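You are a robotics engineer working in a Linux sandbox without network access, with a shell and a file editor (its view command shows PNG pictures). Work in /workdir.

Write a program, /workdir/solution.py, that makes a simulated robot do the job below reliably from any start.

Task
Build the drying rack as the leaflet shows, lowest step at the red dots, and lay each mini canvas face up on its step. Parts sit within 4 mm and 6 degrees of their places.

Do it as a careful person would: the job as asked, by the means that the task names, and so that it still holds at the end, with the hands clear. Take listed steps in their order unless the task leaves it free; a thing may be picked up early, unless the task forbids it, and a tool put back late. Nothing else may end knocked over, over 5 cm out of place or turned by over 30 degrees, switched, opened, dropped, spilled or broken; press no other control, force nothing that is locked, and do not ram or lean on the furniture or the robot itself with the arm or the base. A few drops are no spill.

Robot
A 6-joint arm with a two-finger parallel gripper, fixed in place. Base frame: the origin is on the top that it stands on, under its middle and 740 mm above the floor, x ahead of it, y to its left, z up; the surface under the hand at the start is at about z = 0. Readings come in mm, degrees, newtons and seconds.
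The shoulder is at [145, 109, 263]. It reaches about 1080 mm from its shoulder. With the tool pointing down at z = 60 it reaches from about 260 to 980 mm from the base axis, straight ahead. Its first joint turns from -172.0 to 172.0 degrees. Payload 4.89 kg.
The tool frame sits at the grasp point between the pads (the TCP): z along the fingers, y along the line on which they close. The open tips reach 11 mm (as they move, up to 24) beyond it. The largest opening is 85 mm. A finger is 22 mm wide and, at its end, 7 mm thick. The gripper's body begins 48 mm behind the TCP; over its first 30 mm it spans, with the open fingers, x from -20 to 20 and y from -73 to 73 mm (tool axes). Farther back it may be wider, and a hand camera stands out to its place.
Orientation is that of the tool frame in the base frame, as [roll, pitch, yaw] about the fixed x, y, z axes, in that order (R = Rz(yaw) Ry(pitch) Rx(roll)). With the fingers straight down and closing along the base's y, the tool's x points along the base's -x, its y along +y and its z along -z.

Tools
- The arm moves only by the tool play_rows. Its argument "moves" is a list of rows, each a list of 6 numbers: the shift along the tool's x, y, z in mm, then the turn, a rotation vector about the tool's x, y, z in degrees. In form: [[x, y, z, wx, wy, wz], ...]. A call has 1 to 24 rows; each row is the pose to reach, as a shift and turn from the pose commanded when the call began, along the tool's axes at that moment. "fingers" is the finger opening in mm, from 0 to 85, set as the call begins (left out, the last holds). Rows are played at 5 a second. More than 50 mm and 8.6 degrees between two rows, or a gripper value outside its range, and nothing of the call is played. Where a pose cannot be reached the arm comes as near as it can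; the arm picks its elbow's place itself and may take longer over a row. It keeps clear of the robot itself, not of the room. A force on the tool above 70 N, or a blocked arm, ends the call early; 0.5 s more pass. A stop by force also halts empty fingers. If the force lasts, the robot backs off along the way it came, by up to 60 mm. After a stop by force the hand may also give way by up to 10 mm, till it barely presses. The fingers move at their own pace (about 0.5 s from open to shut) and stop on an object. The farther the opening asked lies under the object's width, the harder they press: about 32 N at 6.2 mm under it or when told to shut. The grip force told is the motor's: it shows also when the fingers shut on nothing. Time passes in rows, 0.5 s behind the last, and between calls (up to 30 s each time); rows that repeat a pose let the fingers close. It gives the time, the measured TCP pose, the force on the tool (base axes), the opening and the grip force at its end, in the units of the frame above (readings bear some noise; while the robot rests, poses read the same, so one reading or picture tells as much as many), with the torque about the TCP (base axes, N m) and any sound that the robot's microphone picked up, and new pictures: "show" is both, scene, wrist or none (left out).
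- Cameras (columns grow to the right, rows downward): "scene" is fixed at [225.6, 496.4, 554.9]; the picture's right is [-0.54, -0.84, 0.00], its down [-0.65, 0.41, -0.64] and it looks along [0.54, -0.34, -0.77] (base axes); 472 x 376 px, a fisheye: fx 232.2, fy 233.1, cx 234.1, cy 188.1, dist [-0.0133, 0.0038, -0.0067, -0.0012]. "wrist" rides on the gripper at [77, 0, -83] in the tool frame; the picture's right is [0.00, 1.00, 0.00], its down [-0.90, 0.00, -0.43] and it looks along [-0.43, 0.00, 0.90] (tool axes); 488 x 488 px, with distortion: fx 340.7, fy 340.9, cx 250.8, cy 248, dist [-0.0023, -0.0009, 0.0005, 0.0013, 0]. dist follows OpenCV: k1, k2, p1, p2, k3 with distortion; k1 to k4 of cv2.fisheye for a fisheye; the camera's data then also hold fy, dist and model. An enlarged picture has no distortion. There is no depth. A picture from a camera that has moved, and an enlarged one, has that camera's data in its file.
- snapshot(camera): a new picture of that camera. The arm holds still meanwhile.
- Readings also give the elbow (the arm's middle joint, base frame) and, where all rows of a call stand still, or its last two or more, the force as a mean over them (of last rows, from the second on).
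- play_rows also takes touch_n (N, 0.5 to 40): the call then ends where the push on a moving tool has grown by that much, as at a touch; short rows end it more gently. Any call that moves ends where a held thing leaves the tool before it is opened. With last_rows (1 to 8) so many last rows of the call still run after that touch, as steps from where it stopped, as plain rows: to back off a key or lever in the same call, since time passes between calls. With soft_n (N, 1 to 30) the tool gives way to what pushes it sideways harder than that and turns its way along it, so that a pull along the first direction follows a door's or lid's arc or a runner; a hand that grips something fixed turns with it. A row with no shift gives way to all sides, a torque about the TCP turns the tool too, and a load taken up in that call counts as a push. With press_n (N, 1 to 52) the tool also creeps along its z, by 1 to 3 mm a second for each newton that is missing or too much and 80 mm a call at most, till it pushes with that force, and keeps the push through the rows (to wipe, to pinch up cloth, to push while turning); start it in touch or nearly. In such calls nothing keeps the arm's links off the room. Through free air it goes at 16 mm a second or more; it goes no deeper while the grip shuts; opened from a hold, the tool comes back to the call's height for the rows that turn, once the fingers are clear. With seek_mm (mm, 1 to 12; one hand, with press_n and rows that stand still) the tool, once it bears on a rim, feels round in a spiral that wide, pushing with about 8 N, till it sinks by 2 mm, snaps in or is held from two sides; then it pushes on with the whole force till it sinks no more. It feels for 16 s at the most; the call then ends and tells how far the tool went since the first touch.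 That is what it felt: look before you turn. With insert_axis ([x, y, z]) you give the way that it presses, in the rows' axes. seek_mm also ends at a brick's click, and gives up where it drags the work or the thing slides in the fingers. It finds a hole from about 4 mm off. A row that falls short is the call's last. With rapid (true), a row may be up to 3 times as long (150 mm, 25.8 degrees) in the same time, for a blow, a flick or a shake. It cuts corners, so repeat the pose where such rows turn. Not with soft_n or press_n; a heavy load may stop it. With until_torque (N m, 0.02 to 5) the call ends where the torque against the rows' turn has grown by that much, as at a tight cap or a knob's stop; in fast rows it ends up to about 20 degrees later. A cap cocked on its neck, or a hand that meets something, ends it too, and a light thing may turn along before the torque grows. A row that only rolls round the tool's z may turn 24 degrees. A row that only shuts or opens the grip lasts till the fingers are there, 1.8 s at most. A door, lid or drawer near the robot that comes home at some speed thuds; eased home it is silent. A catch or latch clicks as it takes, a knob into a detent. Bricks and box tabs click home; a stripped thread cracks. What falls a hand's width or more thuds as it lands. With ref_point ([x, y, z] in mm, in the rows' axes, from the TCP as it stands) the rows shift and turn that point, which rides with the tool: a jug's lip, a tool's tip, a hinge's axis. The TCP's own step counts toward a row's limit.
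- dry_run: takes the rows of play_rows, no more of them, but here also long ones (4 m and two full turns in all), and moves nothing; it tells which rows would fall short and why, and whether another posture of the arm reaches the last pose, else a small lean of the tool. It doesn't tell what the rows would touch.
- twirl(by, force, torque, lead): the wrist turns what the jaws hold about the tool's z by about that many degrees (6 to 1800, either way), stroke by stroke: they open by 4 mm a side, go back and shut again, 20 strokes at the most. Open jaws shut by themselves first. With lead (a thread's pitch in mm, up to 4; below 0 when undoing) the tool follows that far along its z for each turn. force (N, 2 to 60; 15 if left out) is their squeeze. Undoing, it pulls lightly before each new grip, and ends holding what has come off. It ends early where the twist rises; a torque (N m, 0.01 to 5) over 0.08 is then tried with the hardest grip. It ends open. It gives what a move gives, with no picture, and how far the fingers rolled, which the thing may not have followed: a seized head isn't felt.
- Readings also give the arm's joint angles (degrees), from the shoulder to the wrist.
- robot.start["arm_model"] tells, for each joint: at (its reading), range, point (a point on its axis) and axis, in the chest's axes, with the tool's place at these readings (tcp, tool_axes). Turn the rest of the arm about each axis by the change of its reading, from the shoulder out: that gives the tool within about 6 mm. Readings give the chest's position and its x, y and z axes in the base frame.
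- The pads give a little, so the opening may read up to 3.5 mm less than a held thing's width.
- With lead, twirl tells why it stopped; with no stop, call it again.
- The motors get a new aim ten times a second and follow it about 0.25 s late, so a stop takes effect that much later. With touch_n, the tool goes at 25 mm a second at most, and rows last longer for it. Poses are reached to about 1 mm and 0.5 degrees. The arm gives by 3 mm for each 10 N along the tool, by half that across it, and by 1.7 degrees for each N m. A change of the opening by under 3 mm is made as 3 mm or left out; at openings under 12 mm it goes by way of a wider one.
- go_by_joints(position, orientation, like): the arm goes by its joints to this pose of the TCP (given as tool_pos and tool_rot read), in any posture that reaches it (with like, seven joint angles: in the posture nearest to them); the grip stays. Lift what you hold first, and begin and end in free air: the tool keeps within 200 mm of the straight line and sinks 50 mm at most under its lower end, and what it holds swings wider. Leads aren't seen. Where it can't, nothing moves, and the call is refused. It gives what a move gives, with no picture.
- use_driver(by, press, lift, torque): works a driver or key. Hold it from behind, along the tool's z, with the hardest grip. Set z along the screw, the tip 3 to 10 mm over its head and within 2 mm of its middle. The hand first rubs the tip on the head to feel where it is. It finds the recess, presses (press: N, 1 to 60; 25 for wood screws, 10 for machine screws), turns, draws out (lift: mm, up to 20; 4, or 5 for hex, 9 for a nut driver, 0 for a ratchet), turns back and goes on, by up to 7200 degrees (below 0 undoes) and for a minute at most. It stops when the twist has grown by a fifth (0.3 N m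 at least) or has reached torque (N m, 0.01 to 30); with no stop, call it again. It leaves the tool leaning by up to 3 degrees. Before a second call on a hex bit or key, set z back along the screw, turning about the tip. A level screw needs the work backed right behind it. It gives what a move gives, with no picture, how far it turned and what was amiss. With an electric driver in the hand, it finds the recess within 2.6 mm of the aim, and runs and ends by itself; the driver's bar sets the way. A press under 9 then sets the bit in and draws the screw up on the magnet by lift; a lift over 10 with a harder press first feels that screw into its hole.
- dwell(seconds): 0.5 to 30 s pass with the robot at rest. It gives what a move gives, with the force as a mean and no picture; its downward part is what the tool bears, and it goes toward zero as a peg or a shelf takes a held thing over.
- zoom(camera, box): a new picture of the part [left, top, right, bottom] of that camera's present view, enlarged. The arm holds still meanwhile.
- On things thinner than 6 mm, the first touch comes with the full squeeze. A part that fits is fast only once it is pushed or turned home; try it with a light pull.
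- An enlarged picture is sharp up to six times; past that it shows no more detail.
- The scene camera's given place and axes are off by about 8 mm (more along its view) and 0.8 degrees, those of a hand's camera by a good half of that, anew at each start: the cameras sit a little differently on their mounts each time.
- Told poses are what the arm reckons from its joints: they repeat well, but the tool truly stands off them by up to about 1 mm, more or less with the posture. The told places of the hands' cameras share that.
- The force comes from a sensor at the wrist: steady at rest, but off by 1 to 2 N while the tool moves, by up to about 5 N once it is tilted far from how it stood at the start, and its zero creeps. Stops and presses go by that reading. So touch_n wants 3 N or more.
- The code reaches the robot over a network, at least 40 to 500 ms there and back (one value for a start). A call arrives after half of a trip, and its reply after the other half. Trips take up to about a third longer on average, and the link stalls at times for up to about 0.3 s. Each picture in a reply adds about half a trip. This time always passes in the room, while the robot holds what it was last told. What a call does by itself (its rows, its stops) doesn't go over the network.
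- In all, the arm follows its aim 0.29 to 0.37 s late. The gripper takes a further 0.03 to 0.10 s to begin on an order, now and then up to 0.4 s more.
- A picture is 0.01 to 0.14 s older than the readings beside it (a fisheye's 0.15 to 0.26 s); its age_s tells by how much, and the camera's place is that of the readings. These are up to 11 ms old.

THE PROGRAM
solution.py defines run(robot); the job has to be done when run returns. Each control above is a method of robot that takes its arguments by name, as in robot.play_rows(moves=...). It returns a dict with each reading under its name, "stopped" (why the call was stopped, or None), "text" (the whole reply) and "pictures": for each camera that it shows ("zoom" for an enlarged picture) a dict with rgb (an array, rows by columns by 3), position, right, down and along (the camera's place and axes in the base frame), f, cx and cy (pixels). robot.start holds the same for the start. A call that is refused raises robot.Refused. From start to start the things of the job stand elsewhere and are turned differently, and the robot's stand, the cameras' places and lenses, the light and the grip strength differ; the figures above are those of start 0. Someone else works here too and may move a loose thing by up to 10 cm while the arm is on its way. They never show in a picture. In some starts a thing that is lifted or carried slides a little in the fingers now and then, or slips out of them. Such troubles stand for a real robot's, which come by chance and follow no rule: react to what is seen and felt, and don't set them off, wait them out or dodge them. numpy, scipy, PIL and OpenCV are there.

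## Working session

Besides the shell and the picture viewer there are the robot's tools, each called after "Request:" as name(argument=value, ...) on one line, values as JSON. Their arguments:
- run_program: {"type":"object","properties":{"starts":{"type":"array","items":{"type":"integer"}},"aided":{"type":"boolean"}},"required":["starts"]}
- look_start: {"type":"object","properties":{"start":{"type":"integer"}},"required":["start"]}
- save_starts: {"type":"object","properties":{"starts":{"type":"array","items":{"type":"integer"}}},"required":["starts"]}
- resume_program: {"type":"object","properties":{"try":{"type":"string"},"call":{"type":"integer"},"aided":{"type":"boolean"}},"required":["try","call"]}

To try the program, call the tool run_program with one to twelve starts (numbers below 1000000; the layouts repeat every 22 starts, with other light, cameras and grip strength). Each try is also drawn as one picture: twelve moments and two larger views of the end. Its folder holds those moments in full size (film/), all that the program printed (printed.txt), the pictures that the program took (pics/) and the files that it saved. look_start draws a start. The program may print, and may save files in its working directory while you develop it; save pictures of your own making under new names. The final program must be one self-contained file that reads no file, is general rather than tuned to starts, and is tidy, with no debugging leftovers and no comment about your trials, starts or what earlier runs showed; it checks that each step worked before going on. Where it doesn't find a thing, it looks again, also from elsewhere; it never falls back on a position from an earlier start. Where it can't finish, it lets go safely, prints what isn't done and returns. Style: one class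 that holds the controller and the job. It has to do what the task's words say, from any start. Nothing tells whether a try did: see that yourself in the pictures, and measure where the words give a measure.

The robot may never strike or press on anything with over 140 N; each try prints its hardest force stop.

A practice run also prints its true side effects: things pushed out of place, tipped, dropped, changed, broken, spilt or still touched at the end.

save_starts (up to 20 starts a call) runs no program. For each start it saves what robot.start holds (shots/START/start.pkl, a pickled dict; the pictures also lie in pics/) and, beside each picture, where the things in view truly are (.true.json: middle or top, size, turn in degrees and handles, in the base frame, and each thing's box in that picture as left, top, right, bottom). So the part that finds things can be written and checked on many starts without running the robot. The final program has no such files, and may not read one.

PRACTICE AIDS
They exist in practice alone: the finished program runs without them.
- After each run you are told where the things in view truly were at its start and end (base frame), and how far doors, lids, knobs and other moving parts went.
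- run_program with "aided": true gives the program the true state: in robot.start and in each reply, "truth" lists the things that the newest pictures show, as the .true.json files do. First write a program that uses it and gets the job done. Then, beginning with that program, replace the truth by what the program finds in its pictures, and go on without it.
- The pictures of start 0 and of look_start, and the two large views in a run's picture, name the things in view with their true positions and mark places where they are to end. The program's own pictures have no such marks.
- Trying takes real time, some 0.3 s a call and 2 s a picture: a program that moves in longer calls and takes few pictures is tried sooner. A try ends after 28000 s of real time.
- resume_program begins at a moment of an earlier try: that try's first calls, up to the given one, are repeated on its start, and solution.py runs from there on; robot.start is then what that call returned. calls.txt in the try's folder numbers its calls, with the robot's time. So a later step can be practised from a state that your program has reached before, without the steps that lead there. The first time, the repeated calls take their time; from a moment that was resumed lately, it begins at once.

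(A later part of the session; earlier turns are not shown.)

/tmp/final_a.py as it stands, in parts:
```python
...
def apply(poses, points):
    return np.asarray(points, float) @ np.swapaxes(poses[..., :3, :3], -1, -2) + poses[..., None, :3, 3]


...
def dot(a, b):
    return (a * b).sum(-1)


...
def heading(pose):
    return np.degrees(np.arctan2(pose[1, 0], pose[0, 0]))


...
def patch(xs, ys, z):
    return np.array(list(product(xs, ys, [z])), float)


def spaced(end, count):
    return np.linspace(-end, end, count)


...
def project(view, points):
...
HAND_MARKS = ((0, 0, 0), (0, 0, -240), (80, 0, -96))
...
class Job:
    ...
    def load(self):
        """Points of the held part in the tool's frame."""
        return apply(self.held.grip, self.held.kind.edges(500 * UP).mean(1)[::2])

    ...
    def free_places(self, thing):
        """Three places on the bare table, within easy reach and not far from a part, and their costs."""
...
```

```bash
cd /workdir && md5sum solution.py /tmp/final_a.py && ls runs | tail -8 && ls runs/054_start21 && cat runs/054_start21/printed.txt && grep -n "heading" dev/*.py | head -20; for n in 159 433 636 1022 1392; do sed -n ${n}p solution.py; done
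```

```text
775a28b6f47adba7f44329dcea71b514  solution.py
775a28b6f47adba7f44329dcea71b514  /tmp/final_a.py
053_start98
053_start99
054_start101
054_start102
054_start103
054_start104
054_start20
054_start21
calls.txt
film
film.png
pics
printed.txt
solution.py
Taking up the rail again: the rail does not go down in its place
Taking up the magenta canvas again: the magenta canvas slipped out
Taking up the violet canvas again: the violet canvas slipped out
The rack is built and the canvases lie on it.
dev/collect_full.py:62:def heading(pose):
dev/collect_full.py:155:    spin = heading(DOWN @ twist(np.r_[0, 0, 0, -lean]) @ axes)
dev/p1_geom.py:65:def heading(pose):
dev/rep.py:18:    d=inv(X)@T; return '[%.1f %.1f %.1f p%.1f y%.1f]'%(*d[:3,3],-np.degrees(np.arcsin(d[2,0])),heading(d))
dev/rep.py:47:        elif f=='recover': print(i,'RECOVER cpu%.0f'%e['cpu'],e['err'] or '',[(apply(p,[(0,0,64*(n=='side'))])[0],'tilt %.0f yaw %.0f'%(np.degrees(np.arccos(p[2,2])),heading(p))) for n,p,pl in e['x']['things'] if n==e['x']['kind'] and not pl],'truth',[t[1:4] for t in e['truth'] if t[0]==KEY[e['x']['kind']]][:2])
    links = [inner, (inner + forearm_end) / 2] + [forearm_end + share * (elbow - forearm_end) for share in (0, 0.2, 0.4, 0.6)]
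        tells=[(1, colour, patch(spaced(45, 7), spaced(12, 3), 8.6)), (-1, colour, patch(spaced(45, 7), spaced(12, 3), -8.6))]
        return np.concatenate([weights * (dot(project(view, apply(pose, found.points)) - found.pixels, found.normals) - offsets)
        return sum(200 * np.exp(-(norm(marks - apply(pose, HAND_MARKS), axis=-1).max(-1) / 60) ** 2) for pose in self.shunned)
        for (place, cost), spin, (k, rest) in product(self.free_places(thing), range(0, 360, 30), enumerate(thing.kind.rests)):
```

View /workdir/runs/054_start21/film.png

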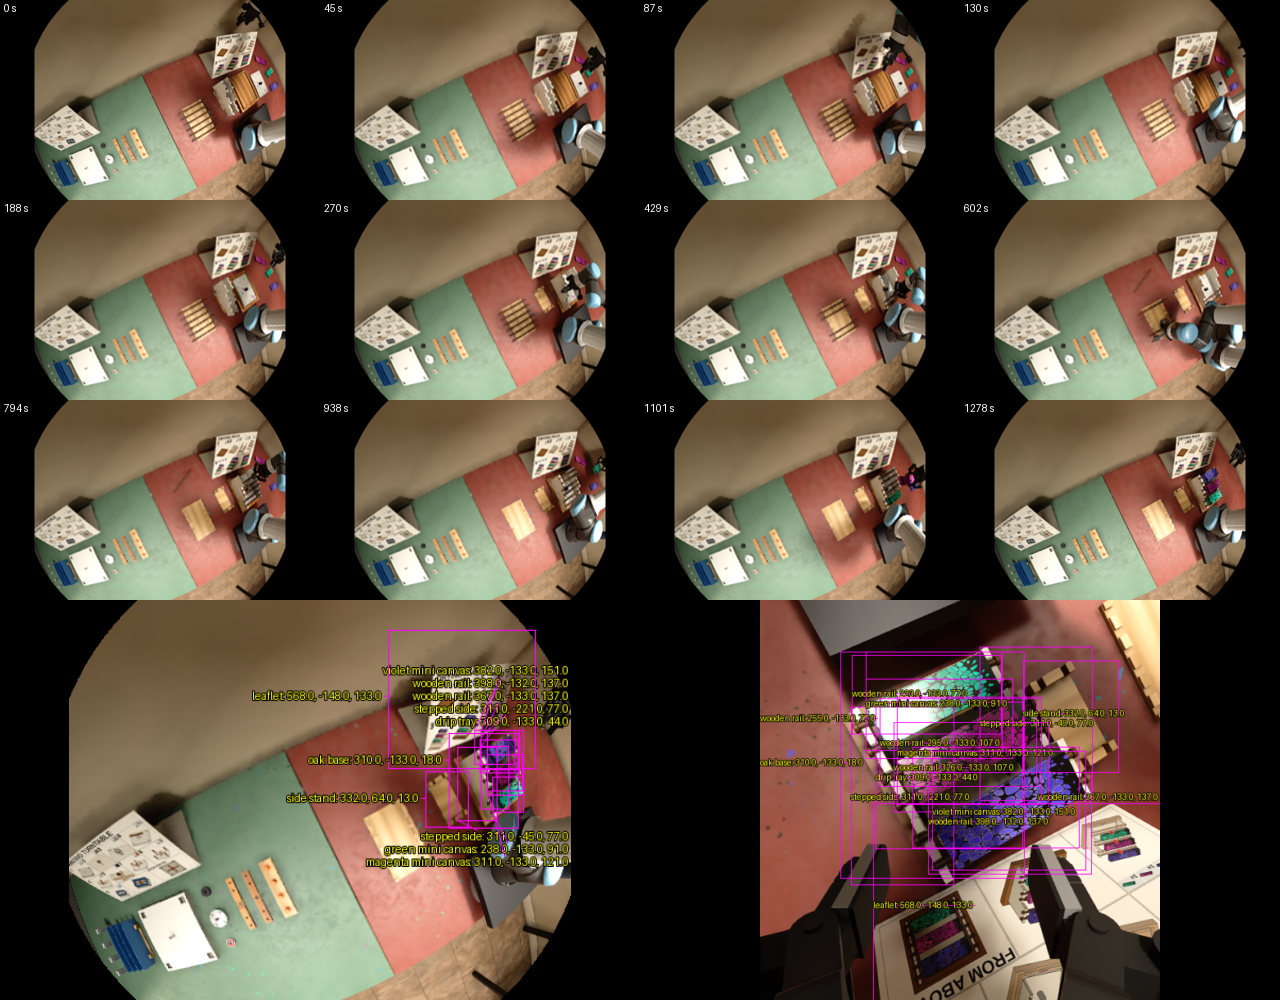

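View /workdir/runs/054_start102/film.png

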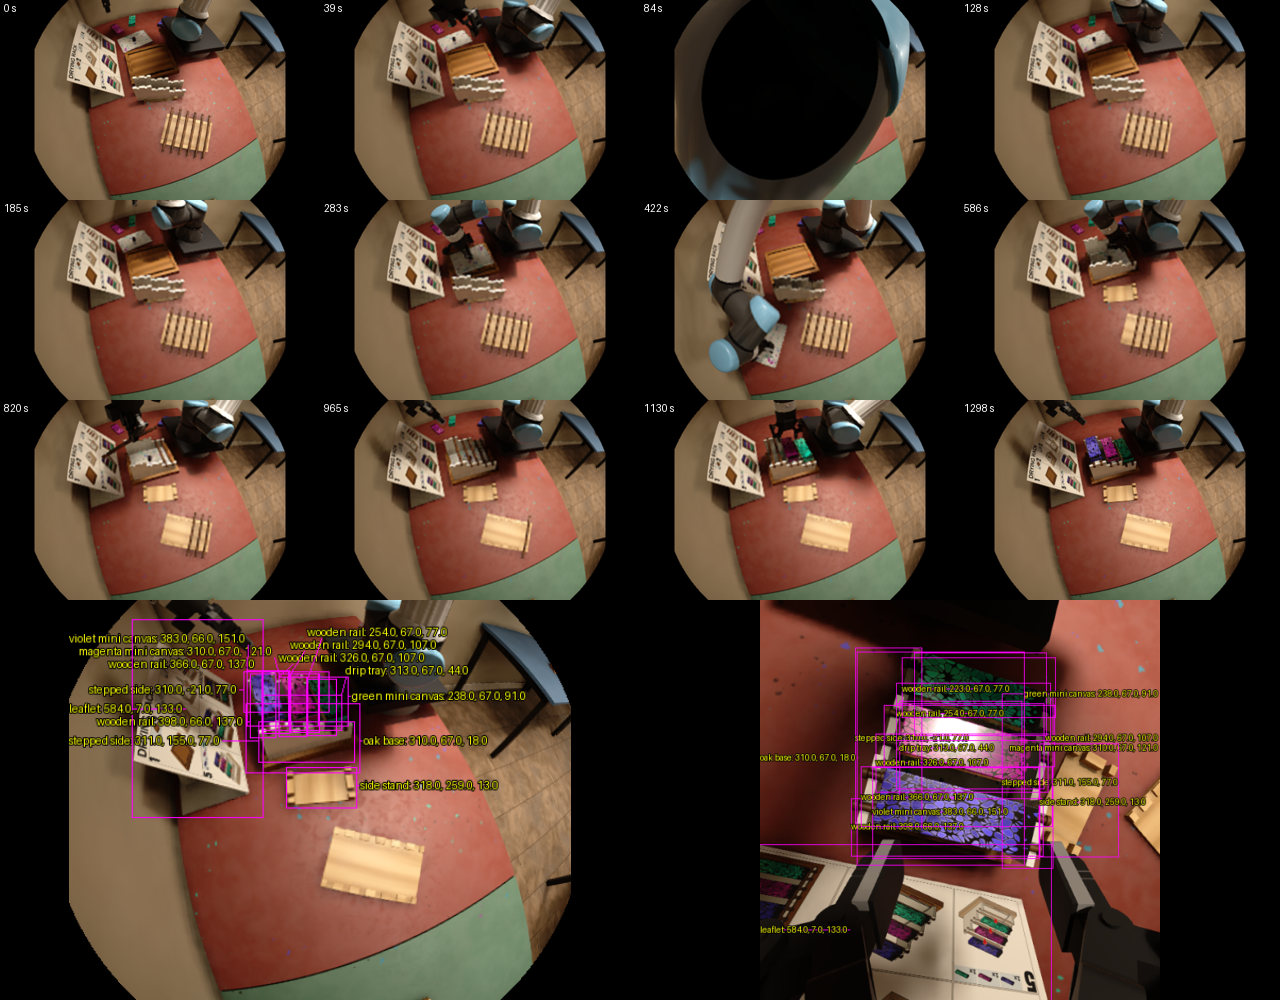

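```bash
cd /workdir; cat runs/054_start102/calls.txt | sed -n 1,45p; ls runs/054_start102/pics | head -20; cat runs/054_start102/pics/000_scene.json | head -40
```

```text
1 1.7 s play_rows
2 1.8 s dry_run
3 7.4 s play_rows
4 8.3 s play_rows
5 8.4 s snapshot
6 8.6 s dry_run
7 12.1 s play_rows
8 12.2 s snapshot
9 12.4 s dry_run
10 15.5 s play_rows
11 15.6 s snapshot
12 15.8 s dry_run
13 18.9 s play_rows
14 19.0 s snapshot
15 19.2 s dry_run
16 22.3 s play_rows
17 22.5 s snapshot
18 22.6 s dry_run
19 26.0 s play_rows
20 26.1 s snapshot
21 28.5 s dry_run
22 34.0 s play_rows
23 35.4 s play_rows
24 36.6 s play_rows
25 36.6 s zoom
26 36.9 s dry_run
27 39.0 s play_rows
28 39.1 s zoom
29 39.3 s dry_run
30 42.1 s play_rows
31 42.2 s zoom
32 42.4 s dry_run
33 48.0 s play_rows
34 48.9 s play_rows
35 49.0 s zoom
36 49.2 s dry_run
37 54.8 s play_rows
38 56.7 s play_rows
39 56.8 s zoom
40 57.0 s dry_run
41 61.8 s play_rows
42 61.9 s zoom
43 64.8 s dry_run
44 68.4 s play_rows
45 68.5 s zoom
000_scene.json
000_scene.png
000_wrist.json
000_wrist.png
006_wrist.json
006_wrist.png
009_wrist.json
009_wrist.png
013_wrist.json
013_wrist.png
016_wrist.json
016_wrist.png
020_wrist.json
020_wrist.png
023_wrist.json
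023_wrist.png
030_zoom.json
030_zoom.png
033_zoom.json
033_zoom.png
{"position": [398.9, 496.3, 553.2], "right": [-0.9545, 0.2981, 0.0], "down": [0.2776, 0.8888, -0.3646], "along": [-0.1087, -0.348, -0.9312], "f": 232.2, "cx": 234.1, "cy": 188.1, "fy": 233.1, "dist": [-0.0133, 0.0038, -0.0067, -0.0012], "model": "fisheye", "age_s": 0.189}
```

```bash
cd /workdir && python3 - <<'E'
import json,glob,numpy as np,cv2
hits=[]
for run in sorted(glob.glob('runs/05[034]_start*')):
    try: s=json.load(open(run+'/pics/000_scene.json'))
    except Exception: continue
    P=np.array(s['position'])
    for f in sorted(glob.glob(run+'/pics/*_wrist.json')+glob.glob(run+'/pics/*_zoom.json')):
        c=json.load(open(f))
        if 'position' not in c: continue
        d=P-np.array(c['position'])
        x,y,z=d@np.array(c['right']),d@np.array(c['down']),d@np.array(c['along'])
        if z>20:
            u,v=c['cx']+c['f']*x/z,c['cy']+c['f']*y/z
            if -20<u<508 and -20<v<400: hits.append((f,round(u),round(v),round(z)))
print(len(hits)); print(hits[:20])
tiles=[]
for f,u,v,z in hits[:: max(1,len(hits)//6)][:6]:
    im=cv2.resize(cv2.imread(f.replace('.json','.png')),(488,488))
    cv2.circle(im,(u,v),14,(0,255,255),2); tiles.append(im)
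if tiles:
    while len(tiles)<6: tiles.append(np.zeros_like(tiles[0]))
    cv2.imwrite('/tmp/camcheck.png',np.vstack([np.hstack(tiles[:3]),np.hstack(tiles[3:])]))
for run in sorted(glob.glob('runs/054_start*')):
    print(run,json.load(open(run+'/pics/000_scene.json'))['position'])
E
```

```text
0
[]
runs/054_start101 [397.8, 500.8, 712.8]
runs/054_start102 [398.9, 496.3, 553.2]
runs/054_start103 [218.3, 495.2, 552.9]
runs/054_start104 [222.6, 497.6, 552.2]
runs/054_start20 [48.9, 647.2, 712.0]
runs/054_start21 [401.7, 499.2, 711.7]
```

```bash
cd /workdir && python3 - <<'E'
def rep(path, a, b):
    s=open(path).read(); assert s.count(a)==1,(path,a,s.count(a)); open(path,'w').write(s.replace(a,b))
H='''def heading(pose):
    return np.degrees(np.arctan2(pose[1, 0], pose[0, 0]))


'''
rep('dev/p1_geom.py',H,'')
s=open('dev/rep.py').read().split('\n')
k=max(i for i,l in enumerate(s[:15]) if l.startswith(('import','from')))
s.insert(k+1,'def heading(pose): return np.degrees(np.arctan2(pose[1, 0], pose[0, 0]))')
open('dev/rep.py','w').write('\n'.join(s))
rep('dev/p1_geom.py','''    links = [inner, (inner + forearm_end) / 2] + [forearm_end + share * (elbow - forearm_end) for share in (0, 0.2, 0.4, 0.6)]
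''','''    links = [inner, (inner + forearm_end) / 2]
    links += [forearm_end + share * (elbow - forearm_end) for share in (0, 0.2, 0.4, 0.6)]
''')
rep('dev/p2_parts.py','''        tells=[(1, colour, patch(spaced(45, 7), spaced(12, 3), 8.6)), (-1, colour, patch(spaced(45, 7), spaced(12, 3), -8.6))]
''','''        tells=[(face, colour, patch(spaced(45, 7), spaced(12, 3), 8.6 * face)) for face in (1, -1)]
''')
rep('dev/p3_vision.py','''        return np.concatenate([weights * (dot(project(view, apply(pose, found.points)) - found.pixels, found.normals) - offsets)
                               for view, (found, offsets, weights) in zip(views, probes)])
''','''        return np.concatenate([
            weights * (dot(project(view, apply(pose, found.points)) - found.pixels, found.normals) - offsets)
            for view, (found, offsets, weights) in zip(views, probes)])
''')
rep('dev/p5_job.py','''        return sum(200 * np.exp(-(norm(marks - apply(pose, HAND_MARKS), axis=-1).max(-1) / 60) ** 2) for pose in self.shunned)
''','''        return sum(200 * np.exp(-(norm(marks - apply(pose, HAND_MARKS), axis=-1).max(-1) / 60) ** 2)
                   for pose in self.shunned)
''')
rep('dev/p5_job.py','''        for (place, cost), spin, (k, rest) in product(self.free_places(thing), range(0, 360, 30), enumerate(thing.kind.rests)):
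''','''        for (place, cost), spin, (k, rest) in product(
                self.free_places(thing), range(0, 360, 30), enumerate(thing.kind.rests)):
''')
E
dev/build.sh final && diff /tmp/final_a.py solution.py; cp solution.py /tmp/final_b.py; md5sum solution.py
```

```text
1695 solution.py
65,68d64
< def heading(pose):
<     return np.degrees(np.arctan2(pose[1, 0], pose[0, 0]))
< 
< 
159c155,156
<     links = [inner, (inner + forearm_end) / 2] + [forearm_end + share * (elbow - forearm_end) for share in (0, 0.2, 0.4, 0.6)]
---
>     links = [inner, (inner + forearm_end) / 2]
>     links += [forearm_end + share * (elbow - forearm_end) for share in (0, 0.2, 0.4, 0.6)]
433c430
<         tells=[(1, colour, patch(spaced(45, 7), spaced(12, 3), 8.6)), (-1, colour, patch(spaced(45, 7), spaced(12, 3), -8.6))]
---
>         tells=[(face, colour, patch(spaced(45, 7), spaced(12, 3), 8.6 * face)) for face in (1, -1)]
636,637c633,635
<         return np.concatenate([weights * (dot(project(view, apply(pose, found.points)) - found.pixels, found.normals) - offsets)
<                                for view, (found, offsets, weights) in zip(views, probes)])
---
>         return np.concatenate([
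>             weights * (dot(project(view, apply(pose, found.points)) - found.pixels, found.normals) - offsets)
>             for view, (found, offsets, weights) in zip(views, probes)])
1022c1020,1021
<         return sum(200 * np.exp(-(norm(marks - apply(pose, HAND_MARKS), axis=-1).max(-1) / 60) ** 2) for pose in self.shunned)
---
>         return sum(200 * np.exp(-(norm(marks - apply(pose, HAND_MARKS), axis=-1).max(-1) / 60) ** 2)
>                    for pose in self.shunned)
1392c1391,1392
<         for (place, cost), spin, (k, rest) in product(self.free_places(thing), range(0, 360, 30), enumerate(thing.kind.rests)):
---
>         for (place, cost), spin, (k, rest) in product(
>                 self.free_places(thing), range(0, 360, 30), enumerate(thing.kind.rests)):
85d562e860be1be9e76e3f239353386a  solution.py
```

Request:
run_program(starts=[300,301,302,303,304,305,306,307,308,309,310], aided=false)

```text
start 300: the program ran to its end; ended at 866 s after 411 calls; force stops 0; side effects: none; picture: runs/055_start300/film.png
truly, at the start (base frame, mm): drip tray middle [358.0, -157.0, 15.0], turned 101.0 degrees; stepped side middle [323.0, 281.0, 72.0], turned -103.0 degrees; stepped side middle [313.0, 237.0, 72.0], turned -103.0 degrees; wooden rail middle [185.0, 525.0, 14.0], turned -122.0 degrees; wooden rail middle [215.0, 506.0, 14.0], turned -122.0 degrees; wooden rail middle [246.0, 487.0, 14.0], turned -122.0 degrees; wooden rail middle [277.0, 468.0, 14.0], turned -122.0 degrees; wooden rail middle [307.0, 449.0, 14.0], turned -122.0 degrees; wooden rail middle [338.0, 430.0, 14.0], turned -122.0 degrees; green mini canvas middle [328.0, -414.0, 9.0], turned -101.0 degrees; magenta mini canvas middle [459.0, -357.0, 9.0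], turned 110.0 degrees; violet mini canvas middle [98.0, -307.0, 9.0], turned -131.0 degrees; rail cradle middle [261.0, 478.0, 7.0], turned -32.0 degrees; side stand middle [318.0, 259.0, 13.0], turned -103.0 degrees; oak base middle [310.0, 67.0, 18.0], turned -90.0 degrees
truly, at the end (base frame, mm): drip tray middle [309.0, 67.0, 44.0], turned -90.0 degrees; stepped side middle [310.0, 155.0, 77.0], turned -90.0 degrees; stepped side middle [309.0, -21.0, 77.0], turned -90.0 degrees; wooden rail middle [398.0, 67.0, 137.0], turned 90.0 degrees; wooden rail middle [366.0, 67.0, 137.0], turned 90.0 degrees; wooden rail middle [326.0, 67.0, 107.0], turned 90.0 degrees; wooden rail middle [293.0, 67.0, 107.0], turned 90.0 degrees; wooden rail middle [254.0, 67.0, 77.0], turned 90.0 degrees; wooden rail middle [222.0, 67.0, 77.0], turned 90.0 degrees; green mini canvas middle [238.0, 68.0, 91.0], turned -90.0 degrees; magenta mini canvas middle [311.0, 66.0, 121.0], turned -90.0 degrees; violet mini canvas middle [382.0, 67.0, 151.0], turned -90.0 degrees; leaflet middle [584.0, 7.0, 133.0], turned -90.0 degrees; oak base middle [310.0, 67.0, 18.0], turned -90.0 degrees; side stand middle [318.0, 259.0, 13.0], turned -103.0 degrees
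The rack is built and the canvases lie on it.

start 301: the program ran to its end; ended at 964 s after 414 calls; force stops 0; side effects: none; picture: runs/055_start301/film.png
truly, at the start (base frame, mm): drip tray middle [458.0, -53.0, 15.0], turned -38.0 degrees; stepped side middle [177.0, 302.0, 72.0], turned -52.0 degrees; stepped side middle [204.0, 267.0, 72.0], turned -52.0 degrees; wooden rail middle [-3.0, 403.0, 14.0], turned -64.0 degrees; wooden rail middle [29.0, 419.0, 14.0], turned -64.0 degrees; wooden rail middle [61.0, 434.0, 14.0], turned -64.0 degrees; wooden rail middle [94.0, 450.0, 14.0], turned -64.0 degrees; wooden rail middle [126.0, 466.0, 14.0], turned -64.0 degrees; wooden rail middle [159.0, 482.0, 14.0], turned -64.0 degrees; green mini canvas middle [628.0, -152.0, 9.0], turned -42.0 degrees; magenta mini canvas middle [698.0, 34.0, 9.0], turned -82.0 degrees; violet mini canvas middle [501.0, -327.0, 9.0], turned 173.0 degrees; oak base middle [313.0, 125.0, 18.0], turned -45.0 degrees; leaflet middle [511.0, 299.0, 133.0], turned -42.0 degrees
truly, at the end (base frame, mm): drip tray middle [313.0, 124.0, 44.0], turned 135.0 degrees; stepped side middle [251.0, 188.0, 77.0], turned -45.0 degrees; stepped side middle [376.0, 63.0, 77.0], turned -45.0 degrees; wooden rail middle [376.0, 187.0, 137.0], turned 135.0 degrees; wooden rail middle [353.0, 165.0, 137.0], turned -45.0 degrees; wooden rail middle [325.0, 137.0, 107.0], turned 135.0 degrees; wooden rail middle [302.0, 114.0, 107.0], turned 135.0 degrees; wooden rail middle [274.0, 85.0, 77.0], turned 135.0 degrees; wooden rail middle [252.0, 63.0, 77.0], turned 135.0 degrees; green mini canvas middle [262.0, 73.0, 91.0], turned -45.0 degrees; magenta mini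 canvas middle [314.0, 125.0, 121.0], turned -45.0 degrees; violet mini canvas middle [365.0, 175.0, 151.0], turned -45.0 degrees; leaflet middle [511.0, 299.0, 133.0], turned -42.0 degrees; oak base middle [313.0, 125.0, 18.0], turned -45.0 degrees; side stand middle [191.0, 285.0, 13.0], turned -52.0 degrees
The rack is built and the canvases lie on it.

start 302: the program ran to its end; ended at 896 s after 405 calls; force stops 0; side effects: none; picture: runs/055_start302/film.png
truly, at the start (base frame, mm): drip tray middle [344.0, -148.0, 15.0], turned -91.0 degrees; stepped side middle [319.0, 293.0, 72.0], turned -91.0 degrees; stepped side middle [318.0, 248.0, 72.0], turned -91.0 degrees; wooden rail middle [241.0, 441.0, 14.0], turned -71.0 degrees; wooden rail middle [275.0, 452.0, 14.0], turned -71.0 degrees; wooden rail middle [309.0, 464.0, 14.0], turned -71.0 degrees; wooden rail middle [344.0, 475.0, 14.0], turned -71.0 degrees; wooden rail middle [378.0, 487.0, 14.0], turned -71.0 degrees; wooden rail middle [412.0, 498.0, 14.0], turned -71.0 degrees; green mini canvas middle [325.0, -368.0, 9.0], turned -90.0 degrees; magenta mini canvas middle [502.0, -397.0, 9.0], turned 70.0 degrees; violet mini canvas middle [144.0, -310.0, 9.0], turned -21.0 degrees; side stand middle [318.0, 270.0, 13.0], turned -91.0 degrees; leaflet middle [575.0, -26.0, 133.0], turned -90.0 degrees; oak base middle [310.0, 67.0, 18.0], turned -90.0 degrees; rail cradle middle [327.0, 469.0, 7.0], turned 19.0 degrees
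truly, at the end (base frame, mm): drip tray middle [310.0, 67.0, 44.0], turned -90.0 degrees; stepped side middle [310.0, 155.0, 77.0], turned -90.0 degrees; stepped side middle [310.0, -21.0, 77.0], turned -90.0 degrees; wooden rail middle [222.0, 66.0, 77.0], turned -90.0 degrees; wooden rail middle [254.0, 67.0, 77.0], turned 90.0 degrees; wooden rail middle [294.0, 67.0, 107.0], turned 90.0 degrees; wooden rail middle [326.0, 67.0, 107.0], turned 90.0 degrees; wooden rail middle [366.0, 66.0, 137.0], turned -90.0 degrees; wooden rail middle [398.0, 67.0, 137.0], turned 90.0 degrees; green mini canvas middle [238.0, 67.0, 91.0], turned -90.0 degrees; magenta mini canvas middle [311.0, 67.0, 121.0], turned -90.0 degrees; violet mini canvas middle [382.0, 67.0, 151.0], turned -90.0 degrees; leaflet middle [575.0, -26.0, 133.0], turned -90.0 degrees; oak base middle [310.0, 67.0, 18.0], turned -90.0 degrees; side stand middle [318.0, 270.0, 13.0], turned -91.0 degrees
The rack is built and the canvases lie on it.

start 303: the program ran to its end; ended at 1157 s after 508 calls; force stops 0; side effects: none; picture: runs/055_start303/film.png
truly, at the start (base frame, mm): drip tray middle [92.0, -297.0, 15.0], turned -137.0 degrees; stepped side middle [434.0, -50.0, 72.0], turned -133.0 degrees; stepped side middle [404.0, -83.0, 72.0], turned -133.0 degrees; wooden rail middle [400.0, 195.0, 14.0], turned -110.0 degrees; wooden rail middle [434.0, 183.0, 14.0], turned -110.0 degrees; wooden rail middle [468.0, 170.0, 14.0], turned -110.0 degrees; wooden rail middle [501.0, 158.0, 14.0], turned -110.0 degrees; wooden rail middle [535.0, 145.0, 14.0], turned -110.0 degrees; wooden rail middle [569.0, 133.0, 14.0], turned -110.0 degrees; magenta mini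 canvas middle [140.0, -601.0, 9.0], turned -126.0 degrees; leaflet middle [395.0, -413.0, 133.0], turned -136.0 degrees
truly, at the end (base frame, mm): drip tray middle [295.0, -200.0, 44.0], turned -135.0 degrees; stepped side middle [357.0, -137.0, 77.0], turned -135.0 degrees; stepped side middle [232.0, -261.0, 77.0], turned -135.0 degrees; wooden rail middle [283.0, -189.0, 107.0], turned 45.0 degrees; wooden rail middle [233.0, -137.0, 77.0], turned 45.0 degrees; wooden rail middle [255.0, -159.0, 77.0], turned 45.0 degrees; wooden rail middle [305.0, -211.0, 107.0], turned 45.0 degrees; wooden rail middle [334.0, -240.0, 137.0], turned 45.0 degrees; wooden rail middle [356.0, -262.0, 137.0], turned 45.0 degrees; green mini canvas middle [244.0, -148.0, 91.0], turned -135.0 degrees; magenta mini canvas middle [295.0, -200.0, 121.0], turned -135.0 degrees; violet mini canvas middle [346.0, -250.0, 151.0], turned -135.0 degrees; leaflet middle [395.0, -413.0, 133.0], turned -136.0 degrees; oak base middle [294.0, -199.0, 18.0], turned -135.0 degrees; side stand middle [419.0, -67.0, 13.0], turned -133.0 degrees
Taking up the violet canvas again: there is no clear way
The rack is built and the canvases lie on it.

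start 304: the program ran to its end; ended at 795 s after 412 calls; force stops 0; side effects: none; picture: runs/055_start304/film.png
truly, at the start (base frame, mm): drip tray middle [325.0, -549.0, 15.0], turned -94.0 degrees; stepped side middle [287.0, -124.0, 72.0], turned -93.0 degrees; stepped side middle [285.0, -168.0, 72.0], turned -93.0 degrees; wooden rail middle [370.0, 5.0, 14.0], turned -63.0 degrees; wooden rail middle [403.0, 21.0, 14.0], turned -63.0 degrees; wooden rail middle [435.0, 38.0, 14.0], turned -63.0 degrees; wooden rail middle [467.0, 54.0, 14.0], turned -63.0 degrees; wooden rail middle [499.0, 70.0, 14.0], turned -63.0 degrees; wooden rail middle [531.0, 86.0, 14.0], turned -63.0 degrees; green mini canvas middle [295.0, -783.0, 9.0], turned 84.0 degrees; magenta mini canvas middle [473.0, -730.0, 9.0], turned 159.0 degrees; violet mini canvas middle [92.0, -727.0, 9.0], turned 12.0 degrees; rail cradle middle [451.0, 46.0, 7.0], turned 27.0 degrees; leaflet middle [562.0, -380.0, 133.0], turned -88.0 degrees; side stand middle [286.0, -146.0, 13.0], turned -93.0 degrees
truly, at the end (base frame, mm): drip tray middle [312.0, -334.0, 44.0], turned -90.0 degrees; stepped side middle [310.0, -245.0, 77.0], turned -90.0 degrees; stepped side middle [310.0, -421.0, 77.0], turned -90.0 degrees; wooden rail middle [222.0, -334.0, 77.0], turned 90.0 degrees; wooden rail middle [254.0, -333.0, 77.0], turned 90.0 degrees; wooden rail middle [294.0, -334.0, 107.0], turned 90.0 degrees; wooden rail middle [326.0, -332.0, 107.0], turned 90.0 degrees; wooden rail middle [367.0, -332.0, 137.0], turned 90.0 degrees; wooden rail middle [398.0, -333.0, 137.0], turned 90.0 degrees; green mini canvas middle [238.0, -332.0, 91.0], turned -89.0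 degrees; magenta mini canvas middle [310.0, -333.0, 121.0], turned -90.0 degrees; violet mini canvas middle [383.0, -332.0, 151.0], turned -90.0 degrees; oak base middle [310.0, -333.0, 18.0], turned -90.0 degrees; leaflet middle [562.0, -380.0, 133.0], turned -88.0 degrees; side stand middle [286.0, -146.0, 13.0], turned -93.0 degrees
The rack is built and the canvases lie on it.

start 305: the program ran to its end; ended at 934 s after 444 calls; force stops 0; side effects: none; picture: runs/055_start305/film.png
truly, at the start (base frame, mm): drip tray middle [393.0, 31.0, 15.0], turned -37.0 degrees; stepped side middle [61.0, 310.0, 72.0], turned -60.0 degrees; stepped side middle [84.0, 271.0, 72.0], turned -60.0 degrees; wooden rail middle [-11.0, 468.0, 14.0], turned -53.0 degrees; wooden rail middle [17.0, 489.0, 14.0], turned -53.0 degrees; wooden rail middle [46.0, 511.0, 14.0], turned -53.0 degrees; wooden rail middle [75.0, 533.0, 14.0], turned -53.0 degrees; wooden rail middle [103.0, 555.0, 14.0], turned -53.0 degrees; wooden rail middle [132.0, 577.0, 14.0], turned -53.0 degrees; green mini canvas middle [563.0, -59.0, 9.0], turned -39.0 degrees; magenta mini canvas middle [661.0, 32.0, 9.0], turned 35.0 degrees; rail cradle middle [60.0, 522.0, 7.0], turned 37.0 degrees; side stand middle [72.0, 290.0, 13.0], turned -60.0 degrees
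truly, at the end (base frame, mm): drip tray middle [243.0, 195.0, 44.0], turned 135.0 degrees; stepped side middle [181.0, 258.0, 77.0], turned -45.0 degrees; stepped side middle [304.0, 134.0, 77.0], turned -45.0 degrees; wooden rail middle [231.0, 185.0, 107.0], turned 135.0 degrees; wooden rail middle [181.0, 133.0, 77.0], turned 135.0 degrees; wooden rail middle [204.0, 156.0, 77.0], turned 135.0 degrees; wooden rail middle [254.0, 207.0, 107.0], turned 135.0 degrees; wooden rail middle [283.0, 235.0, 137.0], turned 135.0 degrees; wooden rail middle [305.0, 258.0, 137.0], turned 135.0 degrees; green mini canvas middle [191.0, 144.0, 91.0], turned -45.0 degrees; magenta mini canvas middle [243.0, 195.0, 121.0], turned -45.0 degrees; violet mini canvas middle [294.0, 247.0, 151.0], turned -45.0 degrees; leaflet middle [463.0, 357.0, 133.0], turned -43.0 degrees; oak base middle [243.0, 196.0, 18.0], turned -45.0 degrees; side stand middle [73.0, 289.0, 13.0], turned -60.0 degrees
Taking up the violet canvas again: the violet canvas is not where it was
The rack is built and the canvases lie on it.

start 306: the program ran to its end; ended at 821 s after 410 calls; force stops 0; side effects: none; picture: runs/055_start306/film.png
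truly, at the start (base frame, mm): drip tray middle [450.0, -61.0, 15.0], turned -47.0 degrees; stepped side middle [168.0, 281.0, 72.0], turned -48.0 degrees; stepped side middle [198.0, 248.0, 72.0], turned -48.0 degrees; wooden rail middle [43.0, 381.0, 14.0], turned -49.0 degrees; wooden rail middle [70.0, 405.0, 14.0], turned -49.0 degrees; wooden rail middle [97.0, 428.0, 14.0], turned -49.0 degrees; wooden rail middle [124.0, 452.0, 14.0], turned -49.0 degrees; wooden rail middle [151.0, 476.0, 14.0], turned -49.0 degrees; wooden rail middle [178.0, 500.0, 14.0], turned -49.0 degrees; green mini canvas middle [640.0, -170.0, 9.0], turned -60.0 degrees; magenta mini canvas middle [696.0, -83.0, 9.0], turned -37.0 degrees; violet mini canvas middle [386.0, -277.0, 9.0], turned -8.0 degrees; rail cradle middle [110.0, 440.0, 7.0], turned 41.0 degrees; leaflet middle [555.0, 244.0, 133.0], turned -49.0 degrees
truly, at the end (base frame, mm): drip tray middle [312.0, 124.0, 44.0], turned -45.0 degrees; stepped side middle [251.0, 188.0, 77.0], turned -45.0 degrees; stepped side middle [376.0, 63.0, 77.0], turned -45.0 degrees; wooden rail middle [274.0, 86.0, 77.0], turned 135.0 degrees; wooden rail middle [252.0, 63.0, 77.0], turned 135.0 degrees; wooden rail middle [302.0, 114.0, 107.0], turned -45.0 degrees; wooden rail middle [325.0, 137.0, 107.0], turned 135.0 degrees; wooden rail middle [353.0, 165.0, 137.0], turned 135.0 degrees; wooden rail middle [376.0, 187.0, 137.0], turned 135.0 degrees; green mini canvas middle [262.0, 75.0, 91.0], turned -45.0 degrees; magenta mini canvas middle [314.0, 125.0, 121.0], turned -45.0 degrees; violet mini canvas middle [365.0, 175.0, 151.0], turned -45.0 degrees; leaflet middle [555.0, 244.0, 133.0], turned -49.0 degrees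; oak base middle [313.0, 125.0, 18.0], turned -45.0 degrees; side stand middle [183.0, 265.0, 13.0], turned -48.0 degrees
The rack is built and the canvases lie on it.

start 307: the program ran to its end; ended at 1182 s after 594 calls; force stops 0; side effects: none; picture: runs/055_start307/film.png
truly, at the start (base frame, mm): drip tray middle [276.0, -354.0, 15.0], turned -93.0 degrees; stepped side middle [331.0, 87.0, 72.0], turned -87.0 degrees; stepped side middle [333.0, 42.0, 72.0], turned -87.0 degrees; wooden rail middle [207.0, 276.0, 14.0], turned -89.0 degrees; wooden rail middle [243.0, 277.0, 14.0], turned -89.0 degrees; wooden rail middle [279.0, 278.0, 14.0], turned -89.0 degrees; wooden rail middle [315.0, 279.0, 14.0], turned -89.0 degrees; wooden rail middle [351.0, 280.0, 14.0], turned -89.0 degrees; wooden rail middle [387.0, 281.0, 14.0], turned -89.0 degrees; green mini canvas middle [304.0, -577.0, 9.0], turned -86.0 degrees; magenta mini canvas middle [433.0, -536.0, 9.0], turned 56.0 degrees; violet mini canvas middle [171.0, -556.0, 9.0], turned 84.0 degrees; leaflet middle [568.0, -148.0, 133.0], turned -94.0 degrees; side stand middle [332.0, 64.0, 13.0], turned -87.0 degrees; oak base middle [310.0, -133.0, 18.0], turned -90.0 degrees
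truly, at the end (base frame, mm): drip tray middle [308.0, -133.0, 44.0], turned 90.0 degrees; stepped side middle [311.0, -45.0, 77.0], turned -90.0 degrees; stepped side middle [311.0, -221.0, 77.0], turned -90.0 degrees; wooden rail middle [399.0, -133.0, 137.0], turned 90.0 degrees; wooden rail middle [327.0, -133.0, 107.0], turned 90.0 degrees; wooden rail middle [254.0, -134.0, 77.0], turned 90.0 degrees; wooden rail middle [223.0, -133.0, 77.0], turned 90.0 degrees; wooden rail middle [295.0, -134.0, 107.0], turned -90.0 degrees; wooden rail middle [366.0, -134.0, 137.0], turned 90.0 degrees; green mini canvas middle [238.0, -132.0, 91.0], turned -90.0 degrees; magenta mini canvas middle [310.0, -135.0, 121.0], turned -90.0 degrees; violet mini canvas middle [383.0, -134.0, 151.0], turned -90.0 degrees; leaflet middle [568.0, -148.0, 133.0], turned -94.0 degrees; oak base middle [310.0, -133.0, 18.0], turned -90.0 degrees; side stand middle [332.0, 64.0, 13.0], turned -87.0 degrees
Taking up the tray again: the tray does not go down in its place
Taking up the green canvas again: the green canvas slipped out
Taking up the violet canvas again: the violet canvas slipped out
The rack is built and the canvases lie on it.

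start 308: the program ran to its end; ended at 918 s after 432 calls; force stops 0; side effects: none; picture: runs/055_start308/film.png
truly, at the start (base frame, mm): drip tray middle [315.0, -144.0, 15.0], turned -88.0 degrees; stepped side middle [327.0, 279.0, 72.0], turned -106.0 degrees; stepped side middle [315.0, 236.0, 72.0], turned -106.0 degrees; wooden rail middle [235.0, 480.0, 14.0], turned -104.0 degrees; wooden rail middle [270.0, 472.0, 14.0], turned -104.0 degrees; wooden rail middle [305.0, 463.0, 14.0], turned -104.0 degrees; wooden rail middle [340.0, 454.0, 14.0], turned -104.0 degrees; wooden rail middle [375.0, 445.0, 14.0], turned -104.0 degrees; wooden rail middle [410.0, 437.0, 14.0], turned -104.0 degrees; green mini canvas middle [357.0, -340.0, 9.0], turned -122.0 degrees; magenta mini canvas middle [546.0, -328.0, 9.0], turned -19.0 degrees; violet mini canvas middle [236.0, -345.0, 9.0], turned -96.0 degrees; rail cradle middle [323.0, 459.0, 7.0], turned -14.0 degrees; side stand middle [321.0, 257.0, 13.0], turned -106.0 degrees
truly, at the end (base frame, mm): drip tray middle [310.0, 67.0, 44.0], turned -90.0 degrees; stepped side middle [310.0, 155.0, 77.0], turned -90.0 degrees; stepped side middle [310.0, -21.0, 77.0], turned -90.0 degrees; wooden rail middle [398.0, 67.0, 137.0], turned 90.0 degrees; wooden rail middle [366.0, 67.0, 137.0], turned 90.0 degrees; wooden rail middle [326.0, 66.0, 107.0], turned 90.0 degrees; wooden rail middle [294.0, 67.0, 107.0], turned 90.0 degrees; wooden rail middle [254.0, 67.0, 77.0], turned 90.0 degrees; wooden rail middle [222.0, 67.0, 77.0], turned 90.0 degrees; green mini canvas middle [238.0, 67.0, 91.0], turned -90.0 degrees; magenta mini canvas middle [310.0, 67.0, 121.0],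 turned -90.0 degrees; violet mini canvas middle [382.0, 67.0, 151.0], turned -90.0 degrees; leaflet middle [563.0, -11.0, 133.0], turned -86.0 degrees; oak base middle [310.0, 67.0, 18.0], turned -90.0 degrees; side stand middle [321.0, 257.0, 13.0], turned -106.0 degrees
Taking up the green canvas again: the green canvas is not where it was
The rack is built and the canvases lie on it.

start 309: the program ran to its end; ended at 913 s after 445 calls; force stops 0; side effects: none; picture: runs/055_start309/film.png
truly, at the start (base frame, mm): drip tray middle [284.0, -355.0, 15.0], turned -101.0 degrees; stepped side middle [352.0, 75.0, 72.0], turned -97.0 degrees; stepped side middle [347.0, 30.0, 72.0], turned -97.0 degrees; wooden rail middle [254.0, 231.0, 14.0], turned -69.0 degrees; wooden rail middle [288.0, 244.0, 14.0], turned -69.0 degrees; wooden rail middle [321.0, 257.0, 14.0], turned -69.0 degrees; wooden rail middle [355.0, 270.0, 14.0], turned -69.0 degrees; wooden rail middle [388.0, 283.0, 14.0], turned -69.0 degrees; wooden rail middle [422.0, 296.0, 14.0], turned -69.0 degrees; green mini canvas middle [382.0, -583.0, 9.0], turned -75.0 degrees; magenta mini canvas middle [531.0, -543.0, 9.0], turned -53.0 degrees; violet mini canvas middle [208.0, -552.0, 9.0], turned -127.0 degrees; leaflet middle [579.0, -214.0, 133.0], turned -90.0 degrees; side stand middle [349.0, 52.0, 13.0], turned -97.0 degrees; oak base middle [310.0, -133.0, 18.0], turned -90.0 degrees; rail cradle middle [338.0, 263.0, 7.0], turned 21.0 degrees
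truly, at the end (base frame, mm): drip tray middle [309.0, -133.0, 44.0], turned -90.0 degrees; stepped side middle [310.0, -45.0, 77.0], turned -90.0 degrees; stepped side middle [310.0, -221.0, 77.0], turned -90.0 degrees; wooden rail middle [222.0, -134.0, 77.0], turned 90.0 degrees; wooden rail middle [254.0, -134.0, 77.0], turned 90.0 degrees; wooden rail middle [294.0, -133.0, 107.0], turned 90.0 degrees; wooden rail middle [326.0, -133.0, 107.0], turned 90.0 degrees; wooden rail middle [366.0, -133.0, 137.0], turned 90.0 degrees; wooden rail middle [398.0, -133.0, 137.0], turned 90.0 degrees; green mini canvas middle [238.0, -134.0, 91.0], turned -90.0 degrees; magenta mini canvas middle [309.0, -134.0, 121.0], turned -90.0 degrees; violet mini canvas middle [382.0, -133.0, 151.0], turned -90.0 degrees; leaflet middle [579.0, -214.0, 133.0], turned -90.0 degrees; oak base middle [310.0, -133.0, 18.0], turned -90.0 degrees; side stand middle [349.0, 52.0, 13.0], turned -97.0 degrees
The rack is built and the canvases lie on it.

start 310: the program ran to its end; ended at 911 s after 449 calls; force stops 0; side effects: none; picture: runs/055_start310/film.png
truly, at the start (base frame, mm): drip tray middle [490.0, 1.0, 15.0], turned -42.0 degrees; stepped side middle [209.0, 300.0, 72.0], turned -51.0 degrees; stepped side middle [237.0, 265.0, 72.0], turned -51.0 degrees; wooden rail middle [8.0, 410.0, 14.0], turned -61.0 degrees; wooden rail middle [39.0, 427.0, 14.0], turned -61.0 degrees; wooden rail middle [71.0, 444.0, 14.0], turned -61.0 degrees; wooden rail middle [103.0, 462.0, 14.0], turned -61.0 degrees; wooden rail middle [134.0, 479.0, 14.0], turned -61.0 degrees; wooden rail middle [166.0, 496.0, 14.0], turned -61.0 degrees; green mini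 canvas middle [696.0, -157.0, 9.0], turned 162.0 degrees; magenta mini canvas middle [767.0, 45.0, 9.0], turned -12.0 degrees; violet mini canvas middle [406.0, -219.0, 9.0], turned -161.0 degrees; leaflet middle [549.0, 276.0, 133.0], turned -45.0 degrees; oak base middle [313.0, 125.0, 18.0], turned -45.0 degrees; side stand middle [223.0, 283.0, 13.0], turned -51.0 degrees
truly, at the end (base frame, mm): drip tray middle [314.0, 126.0, 44.0], turned 136.0 degrees; stepped side middle [251.0, 188.0, 77.0], turned -45.0 degrees; stepped side middle [376.0, 63.0, 77.0], turned -45.0 degrees; wooden rail middle [375.0, 188.0, 137.0], turned 135.0 degrees; wooden rail middle [353.0, 165.0, 137.0], turned 135.0 degrees; wooden rail middle [325.0, 137.0, 107.0], turned 135.0 degrees; wooden rail middle [274.0, 86.0, 77.0], turned 135.0 degrees; wooden rail middle [251.0, 63.0, 77.0], turned 135.0 degrees; wooden rail middle [302.0, 114.0, 107.0], turned 135.0 degrees; green mini canvas middle [262.0, 74.0, 91.0], turned -45.0 degrees; magenta mini canvas middle [313.0, 126.0, 121.0], turned -45.0 degrees; violet mini canvas middle [364.0, 177.0, 151.0], turned -45.0 degrees; leaflet middle [549.0, 276.0, 133.0], turned -45.0 degrees; oak base middle [313.0, 125.0, 18.0], turned -45.0 degrees; side stand middle [223.0, 283.0, 13.0], turned -51.0 degrees
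Taking up the green canvas again: the green canvas slipped out
The rack is built and the canvases lie on it.
```

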